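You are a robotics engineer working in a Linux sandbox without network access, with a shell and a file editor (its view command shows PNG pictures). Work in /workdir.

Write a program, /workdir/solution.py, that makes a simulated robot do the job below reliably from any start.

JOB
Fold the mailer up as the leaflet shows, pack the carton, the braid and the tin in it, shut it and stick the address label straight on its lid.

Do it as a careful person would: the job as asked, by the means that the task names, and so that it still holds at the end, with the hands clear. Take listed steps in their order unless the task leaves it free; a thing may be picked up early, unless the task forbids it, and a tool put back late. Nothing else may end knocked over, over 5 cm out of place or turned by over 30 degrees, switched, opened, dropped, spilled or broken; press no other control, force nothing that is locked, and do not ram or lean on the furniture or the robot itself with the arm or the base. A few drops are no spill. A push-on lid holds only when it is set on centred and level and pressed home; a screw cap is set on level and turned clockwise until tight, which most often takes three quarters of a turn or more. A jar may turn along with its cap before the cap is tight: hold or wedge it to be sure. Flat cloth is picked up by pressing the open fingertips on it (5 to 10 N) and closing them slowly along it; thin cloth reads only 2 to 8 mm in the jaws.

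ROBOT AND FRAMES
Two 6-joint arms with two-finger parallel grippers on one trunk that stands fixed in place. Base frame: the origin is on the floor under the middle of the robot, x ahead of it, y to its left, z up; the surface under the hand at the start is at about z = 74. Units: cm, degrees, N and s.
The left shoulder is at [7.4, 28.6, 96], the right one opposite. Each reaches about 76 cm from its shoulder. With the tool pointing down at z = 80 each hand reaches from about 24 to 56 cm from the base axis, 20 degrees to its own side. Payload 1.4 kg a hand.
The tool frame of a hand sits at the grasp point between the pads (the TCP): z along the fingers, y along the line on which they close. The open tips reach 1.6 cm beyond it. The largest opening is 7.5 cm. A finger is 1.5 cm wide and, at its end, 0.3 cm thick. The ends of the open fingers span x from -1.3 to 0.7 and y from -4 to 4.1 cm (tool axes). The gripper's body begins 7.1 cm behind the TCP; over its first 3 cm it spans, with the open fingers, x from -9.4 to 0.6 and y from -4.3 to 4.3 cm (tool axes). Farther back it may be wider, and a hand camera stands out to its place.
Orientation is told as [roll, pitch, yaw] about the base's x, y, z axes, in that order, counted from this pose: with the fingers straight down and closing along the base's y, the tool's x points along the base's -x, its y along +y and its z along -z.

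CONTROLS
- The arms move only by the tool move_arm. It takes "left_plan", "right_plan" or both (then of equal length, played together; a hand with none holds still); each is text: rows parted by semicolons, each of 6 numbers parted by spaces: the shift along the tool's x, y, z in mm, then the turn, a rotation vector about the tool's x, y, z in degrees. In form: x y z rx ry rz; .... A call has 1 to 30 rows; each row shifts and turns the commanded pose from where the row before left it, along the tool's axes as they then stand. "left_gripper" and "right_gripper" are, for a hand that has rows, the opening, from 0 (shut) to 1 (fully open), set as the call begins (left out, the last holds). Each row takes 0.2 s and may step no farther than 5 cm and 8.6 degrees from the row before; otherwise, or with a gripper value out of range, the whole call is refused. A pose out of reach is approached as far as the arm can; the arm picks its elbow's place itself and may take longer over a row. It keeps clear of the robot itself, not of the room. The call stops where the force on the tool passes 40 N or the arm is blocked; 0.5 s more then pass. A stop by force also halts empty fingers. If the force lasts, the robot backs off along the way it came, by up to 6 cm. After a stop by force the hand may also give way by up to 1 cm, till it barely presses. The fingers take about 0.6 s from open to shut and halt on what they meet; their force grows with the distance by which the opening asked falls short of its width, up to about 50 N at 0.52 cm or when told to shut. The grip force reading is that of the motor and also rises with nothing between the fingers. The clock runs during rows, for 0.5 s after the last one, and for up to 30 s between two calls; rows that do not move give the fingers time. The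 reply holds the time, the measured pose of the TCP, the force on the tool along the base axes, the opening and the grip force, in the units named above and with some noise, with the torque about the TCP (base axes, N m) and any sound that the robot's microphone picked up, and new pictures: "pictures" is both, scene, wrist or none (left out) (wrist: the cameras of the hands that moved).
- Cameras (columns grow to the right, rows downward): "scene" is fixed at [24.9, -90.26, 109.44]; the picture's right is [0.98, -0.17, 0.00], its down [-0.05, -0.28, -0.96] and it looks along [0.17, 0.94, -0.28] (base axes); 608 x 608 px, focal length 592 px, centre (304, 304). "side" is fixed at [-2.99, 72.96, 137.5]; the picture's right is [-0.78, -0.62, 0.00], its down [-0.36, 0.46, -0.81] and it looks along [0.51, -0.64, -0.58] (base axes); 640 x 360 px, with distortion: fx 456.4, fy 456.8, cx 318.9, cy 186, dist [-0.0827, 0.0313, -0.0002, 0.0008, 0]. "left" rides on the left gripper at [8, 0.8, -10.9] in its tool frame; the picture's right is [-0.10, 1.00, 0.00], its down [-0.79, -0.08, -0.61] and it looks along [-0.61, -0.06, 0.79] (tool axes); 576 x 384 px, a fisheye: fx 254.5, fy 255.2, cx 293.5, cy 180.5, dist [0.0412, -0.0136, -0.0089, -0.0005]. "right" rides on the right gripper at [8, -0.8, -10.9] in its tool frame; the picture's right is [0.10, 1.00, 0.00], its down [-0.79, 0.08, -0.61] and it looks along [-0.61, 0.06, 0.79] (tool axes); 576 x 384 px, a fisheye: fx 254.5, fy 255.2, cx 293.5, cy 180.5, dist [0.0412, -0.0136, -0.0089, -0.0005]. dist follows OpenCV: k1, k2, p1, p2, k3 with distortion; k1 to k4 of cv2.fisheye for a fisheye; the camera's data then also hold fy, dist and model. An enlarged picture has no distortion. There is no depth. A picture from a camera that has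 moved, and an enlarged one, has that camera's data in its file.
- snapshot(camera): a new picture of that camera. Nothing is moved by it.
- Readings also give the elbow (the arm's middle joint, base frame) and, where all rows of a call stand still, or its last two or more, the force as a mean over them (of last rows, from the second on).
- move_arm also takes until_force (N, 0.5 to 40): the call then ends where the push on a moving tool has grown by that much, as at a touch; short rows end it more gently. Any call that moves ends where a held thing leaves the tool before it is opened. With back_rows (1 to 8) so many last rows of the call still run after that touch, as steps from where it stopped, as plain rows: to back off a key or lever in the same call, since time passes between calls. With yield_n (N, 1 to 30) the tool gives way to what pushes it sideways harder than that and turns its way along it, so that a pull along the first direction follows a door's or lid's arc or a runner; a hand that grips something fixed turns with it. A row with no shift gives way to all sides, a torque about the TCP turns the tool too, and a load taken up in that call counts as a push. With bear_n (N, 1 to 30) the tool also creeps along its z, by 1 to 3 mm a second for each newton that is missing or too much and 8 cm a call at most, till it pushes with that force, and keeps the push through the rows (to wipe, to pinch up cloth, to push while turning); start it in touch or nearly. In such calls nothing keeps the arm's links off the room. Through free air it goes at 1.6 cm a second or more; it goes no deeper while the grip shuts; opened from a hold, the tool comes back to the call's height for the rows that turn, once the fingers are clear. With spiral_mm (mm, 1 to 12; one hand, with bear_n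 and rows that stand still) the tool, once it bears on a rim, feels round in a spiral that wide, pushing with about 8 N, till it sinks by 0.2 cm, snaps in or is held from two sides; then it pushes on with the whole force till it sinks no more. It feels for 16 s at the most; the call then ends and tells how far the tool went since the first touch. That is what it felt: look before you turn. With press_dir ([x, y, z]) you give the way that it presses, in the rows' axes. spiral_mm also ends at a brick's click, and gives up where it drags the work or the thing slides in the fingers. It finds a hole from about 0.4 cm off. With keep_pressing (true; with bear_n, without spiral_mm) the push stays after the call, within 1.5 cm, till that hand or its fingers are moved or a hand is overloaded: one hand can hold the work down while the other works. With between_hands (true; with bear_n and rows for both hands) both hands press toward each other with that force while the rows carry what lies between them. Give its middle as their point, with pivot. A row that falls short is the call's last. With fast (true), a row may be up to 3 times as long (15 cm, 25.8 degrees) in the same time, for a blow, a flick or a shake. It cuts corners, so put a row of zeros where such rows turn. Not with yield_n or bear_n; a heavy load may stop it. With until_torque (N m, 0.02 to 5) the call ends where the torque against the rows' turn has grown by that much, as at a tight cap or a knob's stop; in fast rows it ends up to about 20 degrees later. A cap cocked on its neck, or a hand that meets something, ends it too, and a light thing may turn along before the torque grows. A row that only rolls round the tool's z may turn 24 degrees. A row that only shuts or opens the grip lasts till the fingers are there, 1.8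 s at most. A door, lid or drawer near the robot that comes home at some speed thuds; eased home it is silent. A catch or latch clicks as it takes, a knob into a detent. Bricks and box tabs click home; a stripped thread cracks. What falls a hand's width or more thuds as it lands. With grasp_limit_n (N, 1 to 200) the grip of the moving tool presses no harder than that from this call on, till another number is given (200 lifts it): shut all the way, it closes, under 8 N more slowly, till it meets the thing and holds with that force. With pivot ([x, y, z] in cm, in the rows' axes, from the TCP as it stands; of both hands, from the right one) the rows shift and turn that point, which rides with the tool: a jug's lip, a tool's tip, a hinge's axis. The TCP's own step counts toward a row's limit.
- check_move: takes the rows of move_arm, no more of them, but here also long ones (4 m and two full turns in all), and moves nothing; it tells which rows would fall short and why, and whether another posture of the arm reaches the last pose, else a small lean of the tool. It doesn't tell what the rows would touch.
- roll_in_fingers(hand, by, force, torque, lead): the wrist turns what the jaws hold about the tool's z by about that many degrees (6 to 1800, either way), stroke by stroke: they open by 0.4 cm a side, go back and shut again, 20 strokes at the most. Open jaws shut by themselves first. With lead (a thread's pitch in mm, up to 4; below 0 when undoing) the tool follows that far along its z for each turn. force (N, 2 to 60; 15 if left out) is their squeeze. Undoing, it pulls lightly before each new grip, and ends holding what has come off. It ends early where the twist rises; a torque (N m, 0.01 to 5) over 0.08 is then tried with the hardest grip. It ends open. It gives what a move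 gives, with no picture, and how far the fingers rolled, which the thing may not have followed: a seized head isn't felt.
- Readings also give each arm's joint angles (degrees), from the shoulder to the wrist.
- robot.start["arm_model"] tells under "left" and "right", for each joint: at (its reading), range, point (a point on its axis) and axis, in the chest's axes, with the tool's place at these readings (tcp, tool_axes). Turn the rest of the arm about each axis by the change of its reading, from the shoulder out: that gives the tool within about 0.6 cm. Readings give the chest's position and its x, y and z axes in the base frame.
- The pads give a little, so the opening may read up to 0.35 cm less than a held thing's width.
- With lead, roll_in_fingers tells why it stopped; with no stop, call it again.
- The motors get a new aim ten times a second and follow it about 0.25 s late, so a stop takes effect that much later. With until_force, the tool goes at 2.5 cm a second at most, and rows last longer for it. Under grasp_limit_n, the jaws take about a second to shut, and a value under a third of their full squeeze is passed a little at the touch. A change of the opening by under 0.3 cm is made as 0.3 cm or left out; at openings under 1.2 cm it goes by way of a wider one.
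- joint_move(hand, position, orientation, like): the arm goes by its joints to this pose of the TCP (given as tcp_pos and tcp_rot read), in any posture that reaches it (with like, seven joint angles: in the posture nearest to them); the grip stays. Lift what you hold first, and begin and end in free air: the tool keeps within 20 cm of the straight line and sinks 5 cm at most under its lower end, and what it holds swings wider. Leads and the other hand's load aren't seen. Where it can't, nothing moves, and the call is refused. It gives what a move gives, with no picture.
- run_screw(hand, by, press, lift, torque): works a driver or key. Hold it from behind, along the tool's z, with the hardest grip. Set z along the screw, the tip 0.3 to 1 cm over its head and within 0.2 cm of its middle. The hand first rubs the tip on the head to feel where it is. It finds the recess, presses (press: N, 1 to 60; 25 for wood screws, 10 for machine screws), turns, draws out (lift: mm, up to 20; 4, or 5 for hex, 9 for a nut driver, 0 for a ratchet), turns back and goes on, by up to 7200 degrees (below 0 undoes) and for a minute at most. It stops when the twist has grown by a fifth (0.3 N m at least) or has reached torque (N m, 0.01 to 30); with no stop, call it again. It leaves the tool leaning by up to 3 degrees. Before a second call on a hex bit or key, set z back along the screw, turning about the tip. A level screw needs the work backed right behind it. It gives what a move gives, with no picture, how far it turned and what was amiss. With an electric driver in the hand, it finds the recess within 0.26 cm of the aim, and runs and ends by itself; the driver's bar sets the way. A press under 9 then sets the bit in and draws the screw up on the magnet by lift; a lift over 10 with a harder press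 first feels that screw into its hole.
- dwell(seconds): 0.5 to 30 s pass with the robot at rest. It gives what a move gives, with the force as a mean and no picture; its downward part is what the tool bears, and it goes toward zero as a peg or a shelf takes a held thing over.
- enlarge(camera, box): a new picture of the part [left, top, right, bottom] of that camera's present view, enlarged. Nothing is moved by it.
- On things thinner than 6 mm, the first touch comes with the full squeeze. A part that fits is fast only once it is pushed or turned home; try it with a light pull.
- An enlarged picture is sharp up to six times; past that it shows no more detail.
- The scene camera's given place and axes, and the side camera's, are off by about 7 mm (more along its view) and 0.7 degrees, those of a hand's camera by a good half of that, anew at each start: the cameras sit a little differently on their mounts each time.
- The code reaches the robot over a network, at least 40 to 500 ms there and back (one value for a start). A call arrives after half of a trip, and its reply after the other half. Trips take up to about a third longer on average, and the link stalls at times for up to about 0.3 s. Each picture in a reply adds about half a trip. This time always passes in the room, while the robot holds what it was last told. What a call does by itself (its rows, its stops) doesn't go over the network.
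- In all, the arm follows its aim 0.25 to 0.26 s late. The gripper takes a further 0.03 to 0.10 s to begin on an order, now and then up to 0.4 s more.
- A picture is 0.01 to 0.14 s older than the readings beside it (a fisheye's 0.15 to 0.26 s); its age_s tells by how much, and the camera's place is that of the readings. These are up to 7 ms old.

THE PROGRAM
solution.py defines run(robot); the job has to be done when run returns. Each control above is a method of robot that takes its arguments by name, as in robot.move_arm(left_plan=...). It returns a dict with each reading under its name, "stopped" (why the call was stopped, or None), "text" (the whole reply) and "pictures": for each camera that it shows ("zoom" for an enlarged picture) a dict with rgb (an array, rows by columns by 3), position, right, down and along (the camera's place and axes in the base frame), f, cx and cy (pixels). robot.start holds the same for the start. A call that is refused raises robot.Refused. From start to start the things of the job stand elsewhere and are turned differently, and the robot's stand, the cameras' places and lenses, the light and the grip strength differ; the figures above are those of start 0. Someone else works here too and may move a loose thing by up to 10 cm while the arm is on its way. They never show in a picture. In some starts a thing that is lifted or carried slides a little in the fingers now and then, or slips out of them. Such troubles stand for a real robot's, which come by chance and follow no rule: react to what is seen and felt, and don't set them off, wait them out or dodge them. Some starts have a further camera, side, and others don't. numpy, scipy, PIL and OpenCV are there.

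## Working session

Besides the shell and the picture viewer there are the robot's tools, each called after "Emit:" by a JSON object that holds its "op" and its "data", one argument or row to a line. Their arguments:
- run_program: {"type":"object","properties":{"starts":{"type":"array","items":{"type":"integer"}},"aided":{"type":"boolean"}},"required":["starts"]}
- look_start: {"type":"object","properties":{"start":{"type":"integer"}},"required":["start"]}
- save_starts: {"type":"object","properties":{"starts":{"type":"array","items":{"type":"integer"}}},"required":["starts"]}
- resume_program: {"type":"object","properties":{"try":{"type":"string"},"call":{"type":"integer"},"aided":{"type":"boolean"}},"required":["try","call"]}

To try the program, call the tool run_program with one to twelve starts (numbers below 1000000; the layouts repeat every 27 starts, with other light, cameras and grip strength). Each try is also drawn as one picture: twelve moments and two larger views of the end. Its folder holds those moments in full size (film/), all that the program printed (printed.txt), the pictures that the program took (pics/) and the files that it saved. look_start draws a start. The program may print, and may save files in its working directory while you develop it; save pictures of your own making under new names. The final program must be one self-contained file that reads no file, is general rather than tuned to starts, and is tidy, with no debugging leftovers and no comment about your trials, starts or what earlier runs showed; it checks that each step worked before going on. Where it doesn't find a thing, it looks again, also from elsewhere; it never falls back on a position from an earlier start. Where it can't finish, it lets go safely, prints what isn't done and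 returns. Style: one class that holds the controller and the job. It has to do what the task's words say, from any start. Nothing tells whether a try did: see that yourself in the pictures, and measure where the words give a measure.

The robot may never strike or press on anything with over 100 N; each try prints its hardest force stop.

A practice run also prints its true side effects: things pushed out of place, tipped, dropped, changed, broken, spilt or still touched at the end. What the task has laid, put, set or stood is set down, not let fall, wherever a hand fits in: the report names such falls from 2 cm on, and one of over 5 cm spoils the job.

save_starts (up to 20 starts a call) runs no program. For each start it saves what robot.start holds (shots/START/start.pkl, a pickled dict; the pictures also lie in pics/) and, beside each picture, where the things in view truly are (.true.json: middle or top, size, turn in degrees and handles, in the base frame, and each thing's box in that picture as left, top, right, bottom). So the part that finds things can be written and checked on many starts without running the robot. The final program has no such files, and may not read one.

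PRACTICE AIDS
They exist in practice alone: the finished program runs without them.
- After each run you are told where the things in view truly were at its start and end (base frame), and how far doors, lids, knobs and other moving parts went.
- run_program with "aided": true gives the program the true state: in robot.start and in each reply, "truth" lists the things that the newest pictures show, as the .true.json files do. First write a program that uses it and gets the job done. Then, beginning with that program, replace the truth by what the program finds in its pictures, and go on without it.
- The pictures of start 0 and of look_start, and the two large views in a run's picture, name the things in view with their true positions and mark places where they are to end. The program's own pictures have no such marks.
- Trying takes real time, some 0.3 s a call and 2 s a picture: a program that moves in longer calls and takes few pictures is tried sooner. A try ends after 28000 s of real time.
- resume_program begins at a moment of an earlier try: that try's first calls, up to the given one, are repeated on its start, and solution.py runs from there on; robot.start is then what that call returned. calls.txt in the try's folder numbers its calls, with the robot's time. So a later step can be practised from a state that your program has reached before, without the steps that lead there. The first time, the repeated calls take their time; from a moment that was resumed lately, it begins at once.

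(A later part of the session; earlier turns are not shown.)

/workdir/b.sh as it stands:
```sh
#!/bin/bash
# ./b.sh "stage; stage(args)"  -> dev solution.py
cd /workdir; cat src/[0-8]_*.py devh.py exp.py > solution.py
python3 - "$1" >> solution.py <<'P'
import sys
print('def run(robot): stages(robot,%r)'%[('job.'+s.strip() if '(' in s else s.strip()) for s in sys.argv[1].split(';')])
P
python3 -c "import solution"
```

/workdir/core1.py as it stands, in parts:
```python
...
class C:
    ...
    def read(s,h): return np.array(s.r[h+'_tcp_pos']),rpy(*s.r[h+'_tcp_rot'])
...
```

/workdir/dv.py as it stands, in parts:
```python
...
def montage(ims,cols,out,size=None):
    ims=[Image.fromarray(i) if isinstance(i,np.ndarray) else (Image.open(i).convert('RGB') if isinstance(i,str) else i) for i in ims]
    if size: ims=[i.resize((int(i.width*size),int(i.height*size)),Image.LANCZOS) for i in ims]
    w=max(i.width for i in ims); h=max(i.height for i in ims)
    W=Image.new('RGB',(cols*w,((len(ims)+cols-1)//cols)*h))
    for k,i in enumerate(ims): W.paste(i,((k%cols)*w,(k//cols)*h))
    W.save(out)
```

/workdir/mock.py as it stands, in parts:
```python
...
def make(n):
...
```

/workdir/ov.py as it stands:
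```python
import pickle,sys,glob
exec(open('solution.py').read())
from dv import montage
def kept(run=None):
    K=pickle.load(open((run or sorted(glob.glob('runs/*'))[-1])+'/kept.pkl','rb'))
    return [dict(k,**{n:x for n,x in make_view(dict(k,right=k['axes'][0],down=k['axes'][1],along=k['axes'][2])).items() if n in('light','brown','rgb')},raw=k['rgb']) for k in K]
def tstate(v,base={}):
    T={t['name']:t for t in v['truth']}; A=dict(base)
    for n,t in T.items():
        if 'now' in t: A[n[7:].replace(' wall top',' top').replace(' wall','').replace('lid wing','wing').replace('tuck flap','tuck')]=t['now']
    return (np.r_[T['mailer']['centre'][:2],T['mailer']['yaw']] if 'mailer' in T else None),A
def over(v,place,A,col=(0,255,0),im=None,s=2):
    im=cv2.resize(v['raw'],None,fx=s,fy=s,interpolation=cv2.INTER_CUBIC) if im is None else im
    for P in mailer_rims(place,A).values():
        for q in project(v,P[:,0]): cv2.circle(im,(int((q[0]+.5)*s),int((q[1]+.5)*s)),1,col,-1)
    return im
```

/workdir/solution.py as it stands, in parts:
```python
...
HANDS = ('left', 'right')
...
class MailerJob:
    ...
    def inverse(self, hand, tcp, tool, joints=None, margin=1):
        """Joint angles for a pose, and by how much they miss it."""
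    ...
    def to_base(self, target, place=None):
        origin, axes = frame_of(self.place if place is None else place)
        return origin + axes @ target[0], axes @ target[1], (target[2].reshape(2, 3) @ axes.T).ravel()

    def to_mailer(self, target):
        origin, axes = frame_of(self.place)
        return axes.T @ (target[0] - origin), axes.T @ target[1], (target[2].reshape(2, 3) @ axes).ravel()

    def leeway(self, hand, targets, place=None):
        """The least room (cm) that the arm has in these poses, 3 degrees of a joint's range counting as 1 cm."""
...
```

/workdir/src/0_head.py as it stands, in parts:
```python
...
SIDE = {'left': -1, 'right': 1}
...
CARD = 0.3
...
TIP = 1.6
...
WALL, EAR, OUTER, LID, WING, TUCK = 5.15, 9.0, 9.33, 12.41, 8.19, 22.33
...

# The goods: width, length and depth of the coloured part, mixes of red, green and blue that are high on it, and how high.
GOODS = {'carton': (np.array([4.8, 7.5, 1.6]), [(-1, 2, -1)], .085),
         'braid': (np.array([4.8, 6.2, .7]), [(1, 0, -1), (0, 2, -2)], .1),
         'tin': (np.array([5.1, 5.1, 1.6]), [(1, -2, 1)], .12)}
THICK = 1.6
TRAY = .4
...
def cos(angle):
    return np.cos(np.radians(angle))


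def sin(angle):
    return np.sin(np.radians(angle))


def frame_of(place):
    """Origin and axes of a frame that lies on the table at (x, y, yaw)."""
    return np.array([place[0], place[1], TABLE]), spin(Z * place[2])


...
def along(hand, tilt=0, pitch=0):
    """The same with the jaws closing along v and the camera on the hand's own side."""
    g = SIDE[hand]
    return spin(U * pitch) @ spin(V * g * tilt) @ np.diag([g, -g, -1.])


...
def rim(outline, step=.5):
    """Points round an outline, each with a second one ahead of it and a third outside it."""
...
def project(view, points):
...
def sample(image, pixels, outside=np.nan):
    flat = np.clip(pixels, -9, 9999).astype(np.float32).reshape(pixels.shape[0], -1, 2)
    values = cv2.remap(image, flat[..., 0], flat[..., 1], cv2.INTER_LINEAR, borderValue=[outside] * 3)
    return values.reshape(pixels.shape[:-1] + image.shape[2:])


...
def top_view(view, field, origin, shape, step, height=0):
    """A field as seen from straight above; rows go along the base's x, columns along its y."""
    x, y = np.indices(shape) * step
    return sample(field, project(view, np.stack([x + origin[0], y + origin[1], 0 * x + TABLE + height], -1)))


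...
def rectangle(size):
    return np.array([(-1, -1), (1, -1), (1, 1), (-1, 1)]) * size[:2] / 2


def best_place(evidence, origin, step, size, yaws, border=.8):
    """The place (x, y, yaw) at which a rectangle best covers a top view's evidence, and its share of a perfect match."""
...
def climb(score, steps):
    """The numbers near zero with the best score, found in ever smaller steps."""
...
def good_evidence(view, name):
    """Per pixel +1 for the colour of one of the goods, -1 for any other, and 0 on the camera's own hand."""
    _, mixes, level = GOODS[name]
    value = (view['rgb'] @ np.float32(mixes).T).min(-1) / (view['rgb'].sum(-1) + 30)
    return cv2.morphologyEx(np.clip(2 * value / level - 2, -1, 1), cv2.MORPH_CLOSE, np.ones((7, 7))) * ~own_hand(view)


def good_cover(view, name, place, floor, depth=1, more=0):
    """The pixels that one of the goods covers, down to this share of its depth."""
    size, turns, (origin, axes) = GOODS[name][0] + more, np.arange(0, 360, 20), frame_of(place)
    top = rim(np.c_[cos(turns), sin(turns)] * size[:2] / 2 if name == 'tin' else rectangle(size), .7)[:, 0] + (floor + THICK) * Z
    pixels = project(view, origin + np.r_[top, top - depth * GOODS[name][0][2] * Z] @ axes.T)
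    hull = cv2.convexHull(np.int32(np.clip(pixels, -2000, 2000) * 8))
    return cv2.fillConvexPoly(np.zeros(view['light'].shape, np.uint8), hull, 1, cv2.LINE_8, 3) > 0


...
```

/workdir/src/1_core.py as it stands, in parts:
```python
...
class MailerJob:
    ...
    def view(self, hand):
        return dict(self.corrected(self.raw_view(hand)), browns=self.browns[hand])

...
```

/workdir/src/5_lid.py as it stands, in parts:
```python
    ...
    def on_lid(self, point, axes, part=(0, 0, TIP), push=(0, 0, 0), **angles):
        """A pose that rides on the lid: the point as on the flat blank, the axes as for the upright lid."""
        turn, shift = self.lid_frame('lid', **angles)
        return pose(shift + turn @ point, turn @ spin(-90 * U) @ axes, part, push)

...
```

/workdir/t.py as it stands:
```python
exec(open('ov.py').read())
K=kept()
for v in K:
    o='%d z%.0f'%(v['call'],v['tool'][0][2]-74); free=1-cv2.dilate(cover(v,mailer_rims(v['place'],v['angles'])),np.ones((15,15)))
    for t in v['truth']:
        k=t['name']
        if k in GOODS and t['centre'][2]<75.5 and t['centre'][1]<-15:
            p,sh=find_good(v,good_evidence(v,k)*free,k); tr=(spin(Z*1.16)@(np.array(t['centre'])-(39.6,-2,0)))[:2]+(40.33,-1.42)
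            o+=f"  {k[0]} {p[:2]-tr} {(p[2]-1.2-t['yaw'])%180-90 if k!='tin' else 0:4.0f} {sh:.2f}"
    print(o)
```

```bash
cd /workdir; python3 - <<'E'
p='/workdir/src/0_head.py'; s=open(p).read()
s=s.replace("# The goods: width, length and depth of the coloured part, mixes of red, green and blue that are high on it, and how high.",
"# The goods: the coloured part's width, its length on top and the length that shows at its foot;\n# mixes of red, green and blue that are high on it, and how high at least.")
s=s.replace("[4.8, 7.5, 1.6]","[4.8, 7.5, 7.5]").replace("[4.8, 6.2, .7]","[4.8, 6.2, 4.2]").replace("[5.1, 5.1, 1.6]","[5.1, 5.1, 5.1]")
a=s.index('def good_cover')
s=s[:a]+'''def good_cover(view, name, place, floor, sides=True, more=0):
    """The pixels that one of the goods covers, with its sides or with its top alone."""
    size, turns, (origin, axes) = GOODS[name][0] + more, np.arange(0, 360, 20), frame_of(place)
    top = rim(np.c_[cos(turns), sin(turns)] * size[:2] / 2 if name == 'tin' else rectangle(size), .7)[:, 0]
    points = np.r_[top + THICK * Z, top * [1, size[2] / size[1], 1]] if sides else top + THICK * Z
    hull = cv2.convexHull(np.int32(np.clip(project(view, origin + floor * Z + points @ axes.T), -2000, 2000) * 8))
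    return cv2.fillConvexPoly(np.zeros(view['light'].shape, np.uint8), hull, 1, cv2.LINE_8, 3) > 0


def find_good(view, evidence, name, floor=TRAY):
    """The place of one of the goods that lies at this height, and the share of it that shows its colour."""
    def score(place):
        glare = evidence[good_cover(view, name, place, floor, False)].clip(-1, 0).sum()
        return evidence[good_cover(view, name, place, floor)].sum() - .6 * glare

    origin, step, turn = np.array([14, -72]), .4, 0 if name == 'tin' else 5
    top = np.nan_to_num(top_view(view, evidence, origin, (160, 240), step, floor + THICK * .7), nan=-1)
    rough = best_place(top, origin, step, GOODS[name][0], range(-180, 0, 10) if turn else [0])[0]
    place = max((first + climb(lambda x: score(first + x), [.4, .4, turn]) for first in (rough, rough + 18 * turn * Z)), key=score)
    inner, outer = (good_cover(view, name, place, floor, True, more) for more in (0, 1.5))
    return place, (evidence[inner].clip(0).sum() - evidence[outer & ~inner].clip(0).sum()) / max(inner.sum(), 50)
'''
open(p,'w').write(s)
E
./b.sh x2; python3 t.py; cat > t2.py <<'E'
exec(open('ov.py').read())
v=kept()[-1]; pl=v['place']; o,B=frame_of(pl)
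for k,f in (('carton',CARD),('tin',CARD+THICK)):
    p,sh=find_good(v,good_evidence(v,k),k,f); print(k,(np.r_[p[:2],74]-o)@B,p[2],sh)
u,w=np.meshgrid(np.arange(-10,10,.05),np.arange(7,-7,-.05)); top=sample(v['rgb'],project(v,o+np.stack([u,w,0*u+1.1],-1)@B.T))
br=sample(v['brown'],project(v,o+np.stack([u,w,0*u+1.1],-1)@B.T)); print(v['browns'])
montage([np.uint8(255*(np.nan_to_num(top)/255)**.7),np.uint8(np.clip(np.nan_to_num(br)*800,0,255))],2,'v/m.png')
E
python3 t2.py
```

```text
213 z17  c [23.52 10.13]  -51 0.00  b [0.15 0.08]    1 0.90  t [0.18 0.08]    0 0.92
215 z17  c [0.22 0.08]   -0 0.81  b [ 0.4  -0.12]    1 0.83  t [0.33 0.03]    0 0.92
217 z9  c [0.32 0.38]    0 0.90  b [ 0.31 -0.02]    1 0.89  t [0.58 0.28]    0 0.90
219 z6  c [0.22 0.48]    1 0.81  b [0.45 0.18]    2 0.85  t [0.48 0.33]    0 0.89
225 z11  b [ 0.15 -0.32]   89 0.75  t [0.63 0.03]    0 0.93
234 z17  b [0.05 0.13]    1 0.90  t [0.23 0.03]    0 0.92
236 z10  b [-0.05 -0.12]    0 0.91  t [0.38 0.18]    0 0.86
238 z6  b [0.2  0.27]   -0 0.88  t [0.53 0.43]    0 0.59
240 z6  b [0.2  0.13]   -0 0.89  t [0.48 0.28]    0 0.83
246 z11  t [0.53 0.03]    0 0.93
255 z17  t [0.23 0.08]    0 0.92
257 z9  t [0.23 0.03]    0 0.94
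259 z6  t [0.28 0.08]    0 0.74
265 z11
274 z17
carton [-2.87 -0.37  0.  ] -88.75 0.30865411404160475
tin [-2.96  0.53  0.  ] 0.0 0.9349170707122624
(np.float32(0.009352974), np.float32(0.12258762))
```

View /workdir/v/m.png

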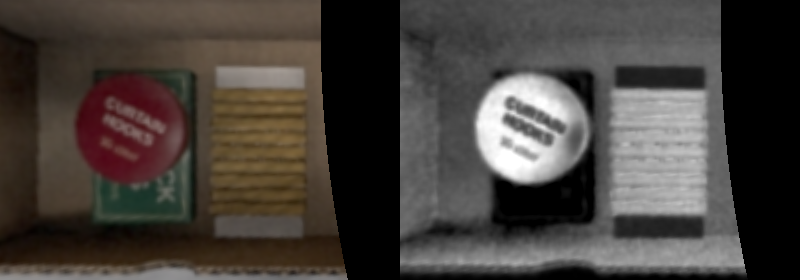

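```bash
cd /workdir; export OMP_NUM_THREADS=1 OPENBLAS_NUM_THREADS=1; cat > pm.py <<'E'
"""place map: leeway of a stage's poses over box places.  pm.py "stage;stage" """
from mock import *
from multiprocessing import Pool
def record(names,angles=None):
    j=make(2); j.place=np.array([40,0,-90.]); j.feeder=None
    j.angles={f'{h} {n}':90 for h in HANDS for n in('outer','top','inner','front ear','back ear')}; j.angles.update(back=89.5,front=89,lid=0); j.angles.update(angles or {})
    rec=[]
    def drive(ways,*a,**k):
        ln=[f.lineno for f in traceback.extract_stack() if f.filename=='<string>' and f.name not in('go','move','work','<module>')][-1]
        for h,w in ways.items():
            for i,t in enumerate(w):
                if i in(0,len(w)//2,len(w)-1): rec.append((h,j.to_mailer(t),ln))
            j.aim[h]=w[-1]
    j.drive=drive; j.swing=lambda h,t,p=None:[j.to_base(t,p)]
    for n in names: exec('j.'+n+('' if '(' in n else '()'))
    return j,rec
def cell(p):
    r=[]
    for h,t,ln in rec:
        q,e=j.inverse(h,*j.to_base(t,p)[:2],None,0); m=np.abs(j.arms[h]['range'].T-q).min(0); lw=j.leeway(h,[t],p)
        r.append((lw,h[0]+(str(m.argmin()) if m.min()/3<=max(lw,0)+1e-6 else 'b'),ln))
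    return min(r)
if __name__=='__main__':
    j,rec=record([s.strip() for s in sys.argv[1].split(';')])
    xs,ys,ws=eval(sys.argv[2]) if len(sys.argv)>2 else ((37,40,43),(-5,0,5),(-110,-100,-90,-80))
    P=[(x,y,w) for x in xs for y in ys for w in ws]; R=dict(zip(P,Pool(2).map(cell,P))); L=open('solution.py').read().split('\n')
    for x in xs:
        for y in ys: print(f'{x} {y:3d} ',*['%5.1f %s@%d '%R[x,y,w] for w in ws])
    for ln in sorted({r[2] for r in R.values()}): print(ln,L[ln-1].strip()[:150])
E
python3 pm.py "crease_wings; shut_lid"
```

```text
37  -5  -10.2 l3@1295    3.6 l3@1341   -0.3 l3@1341  -12.3 l2@1347 
37   0  -16.0 l5@1347    0.0 l5@1347   -1.4 l3@1341   -9.7 l2@1347 
37   5  -27.4 l5@1347  -16.5 l5@1347   -0.6 l5@1347   -9.7 l3@1341 
40  -5  -13.4 l3@1283    3.9 l3@1295    1.1 r5@1304  -12.1 r3@1295 
40   0  -16.1 l3@1283   -2.9 l3@1295    1.6 l3@1341   -4.9 l3@1347 
40   5  -26.7 l5@1347  -14.6 l5@1347    1.1 l5@1283   -4.1 l3@1341 
43  -5  -13.1 lb@1283   -3.3 l3@1295    1.6 r3@1295  -12.0 r5@1295 
43   0  -15.6 l5@1347   -8.2 l3@1295    3.8 l3@1341   -8.2 r3@1295 
43   5  -25.9 l5@1347  -14.4 l3@1283    1.1 l3@1283   -3.2 r3@1295 
1283 self.go(hand, pose((SIDE[hand] * 16, -3, 18), along(hand, 30)), lifted(self.pinch_lid(hand, 11), 3 * Z), grip=5)
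1295 self.go(hand, self.by_wing(hand, -25, 4), grip=5.5)
1304 self.go('right', pose((17, -3, 17), along('right', 30)), self.by_wing('right', 20, 5), grip=5.5)
1341 self.move({'right': [tuck(115, a) for a in (54, 60)], 'left': [holder(a, 0, -4, -4) for a in (54, 60)]}, step=.7, hold=1)
1347 self.go('left', holder(60, 0, 0, 0), holder(60, 0, 0, 0), self.pinch_lid('left', 9, lid=60), grip=2.2, step=1)
```

```bash
cd /workdir; export OMP_NUM_THREADS=1 OPENBLAS_NUM_THREADS=1; cat > t.py <<'E'
from pm import *
j,_=record([])
def poses(T,u0):
    P={}
    def pin(h,out=0,**a): return j.on_lid((SIDE[h]*(u0+out),LID+6.2,0),along(h,T),**a)
    def wing(h,a,up=0):
        g=SIDE[h]; return j.on_lid((g*(WING+3.8*cos(a)),LID+5.8+up,3.8*sin(a)),along(h,T),(0,g*2.75,TIP))
    for h in HANDS:
        P[h[0]+'p']=(h,[pin(h)]); P[h[0]+'w']=(h,[wing(h,a) for a in(-25,60,135)]); P[h[0]+'u']=(h,[wing(h,-25,4)])
    P['lr']=('left',[pin('left',lid=a) for a in(30,60)]); P['lo']=('left',[pin('left',10.5-u0,lid=60)])
    return P
def cell(a):
    T,u0,p=a; return min((j.leeway(h,t,p),k) for k,(h,t) in poses(T,u0).items())
ws=(-105,-100,-95,-90,-85,-80)
for T,u0 in((68,6),(60,6.7),(54,7.2)):
    P=[(x,y,w) for x in(38,41,44) for y in(-4,0,4) for w in ws]; R=dict(zip(P,Pool(2).map(cell,[(T,u0,p) for p in P]))); print(T)
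    for x in(38,41,44):
        for y in(-4,0,4): print(f'{x} {y:3d} ',*['%5.1f %s'%R[x,y,w] for w in ws])
E
python3 t.py
```

```text
68
38  -4    0.9 lu   4.6 lr   2.2 lr   0.0 lo  -4.2 lo  -8.2 lo
38   0   -5.3 lu   3.1 lu   2.7 lr   0.0 lr  -3.7 lo  -9.4 lo
38   4  -13.5 lu  -2.0 lu   3.6 lu   1.1 lr  -3.3 lr  -7.8 lr
41  -4   -6.5 lu   4.1 lu   4.3 lr   2.3 lr   0.0 lo  -9.9 ru
41   0  -10.4 lu  -1.1 lu   5.0 lr   2.4 lr   0.3 lr  -3.9 lo
41   4  -13.1 lu  -9.9 lu   1.3 lu   3.6 lr   0.6 lr  -2.8 lr
44  -4   -3.6 lw  -3.0 lu   6.3 lr   4.3 lr  -4.7 ru -11.0 ru
44   0   -7.3 lw  -7.2 lu   2.8 lu   4.5 lr   2.5 lr  -7.2 ru
44   4  -12.2 lu -11.0 lu  -4.8 lu   4.7 lu   3.0 lr  -2.9 ru
60
38  -4    2.0 lu   5.3 lr   3.3 lr   1.2 lo  -1.2 lo  -3.7 lo
38   0   -1.2 lu   4.4 lu   3.5 lr   1.2 lr  -2.0 lo  -6.1 lo
38   4   -6.3 lu   1.2 lu   4.5 lr   1.7 lr  -1.5 lr  -5.9 lo
41  -4   -2.3 lw   3.9 lu   5.3 lr   3.4 lo   1.5 lo  -4.2 ru
41   0   -9.2 lu   0.8 lu   5.6 lr   3.5 lr   1.4 lo  -1.3 lo
41   4  -12.1 lu  -4.2 lu   3.0 lu   4.1 lr   1.7 lr  -0.9 lo
44  -4   -3.3 lu  -1.2 lu   6.1 lu   5.2 ru  -1.5 ru  -9.4 ru
44   0   -5.0 lw  -3.4 lw   2.9 lu   5.5 lr   2.9 ru  -3.4 rw
44   4   -8.9 lw  -9.4 lu  -1.5 lu   5.2 lu   3.9 lr  -1.2 ru
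54
38  -4    2.1 lu   5.9 lr   4.3 lo   2.4 lo   1.0 lo   0.2 lo
38   0    0.2 lu   4.7 lu   4.0 lo   2.3 lo   0.0 lo  -2.7 lo
38   4   -3.2 lu   2.3 lu   3.6 lo   2.0 lo   0.2 lr  -3.4 lo
41  -4   -1.9 lw   3.2 lu   6.1 lr   4.4 lo   2.9 lo  -2.1 ru
41   0   -7.5 lu   1.2 lu   6.1 lu   4.3 lr   2.4 lo   0.8 lo
41   4  -11.4 lu  -2.1 lu   3.5 lu   4.3 lo   2.7 lr   0.5 lo
44  -4   -3.3 lu  -1.3 lu   4.6 lu   5.1 ru  -0.7 ru  -5.2 rw
44   0   -4.6 lu  -2.9 lw   2.4 lu   6.2 lr   2.5 ru  -2.9 rw
44   4   -7.9 lw  -5.2 lw  -0.7 lu   5.1 lu   4.6 ru  -1.3 ru
```

```bash
cd /workdir; wc -l src/*.py devh.py exp.py mock.py pm.py
```

```text
  480 src/0_head.py
  325 src/1_core.py
  107 src/2_drag.py
  251 src/3_fold.py
  103 src/4_pack.py
   90 src/5_lid.py
   20 src/6_label.py
    0 src/9_tail.py
   68 devh.py
   52 exp.py
  128 mock.py
   29 pm.py
 1653 total
```

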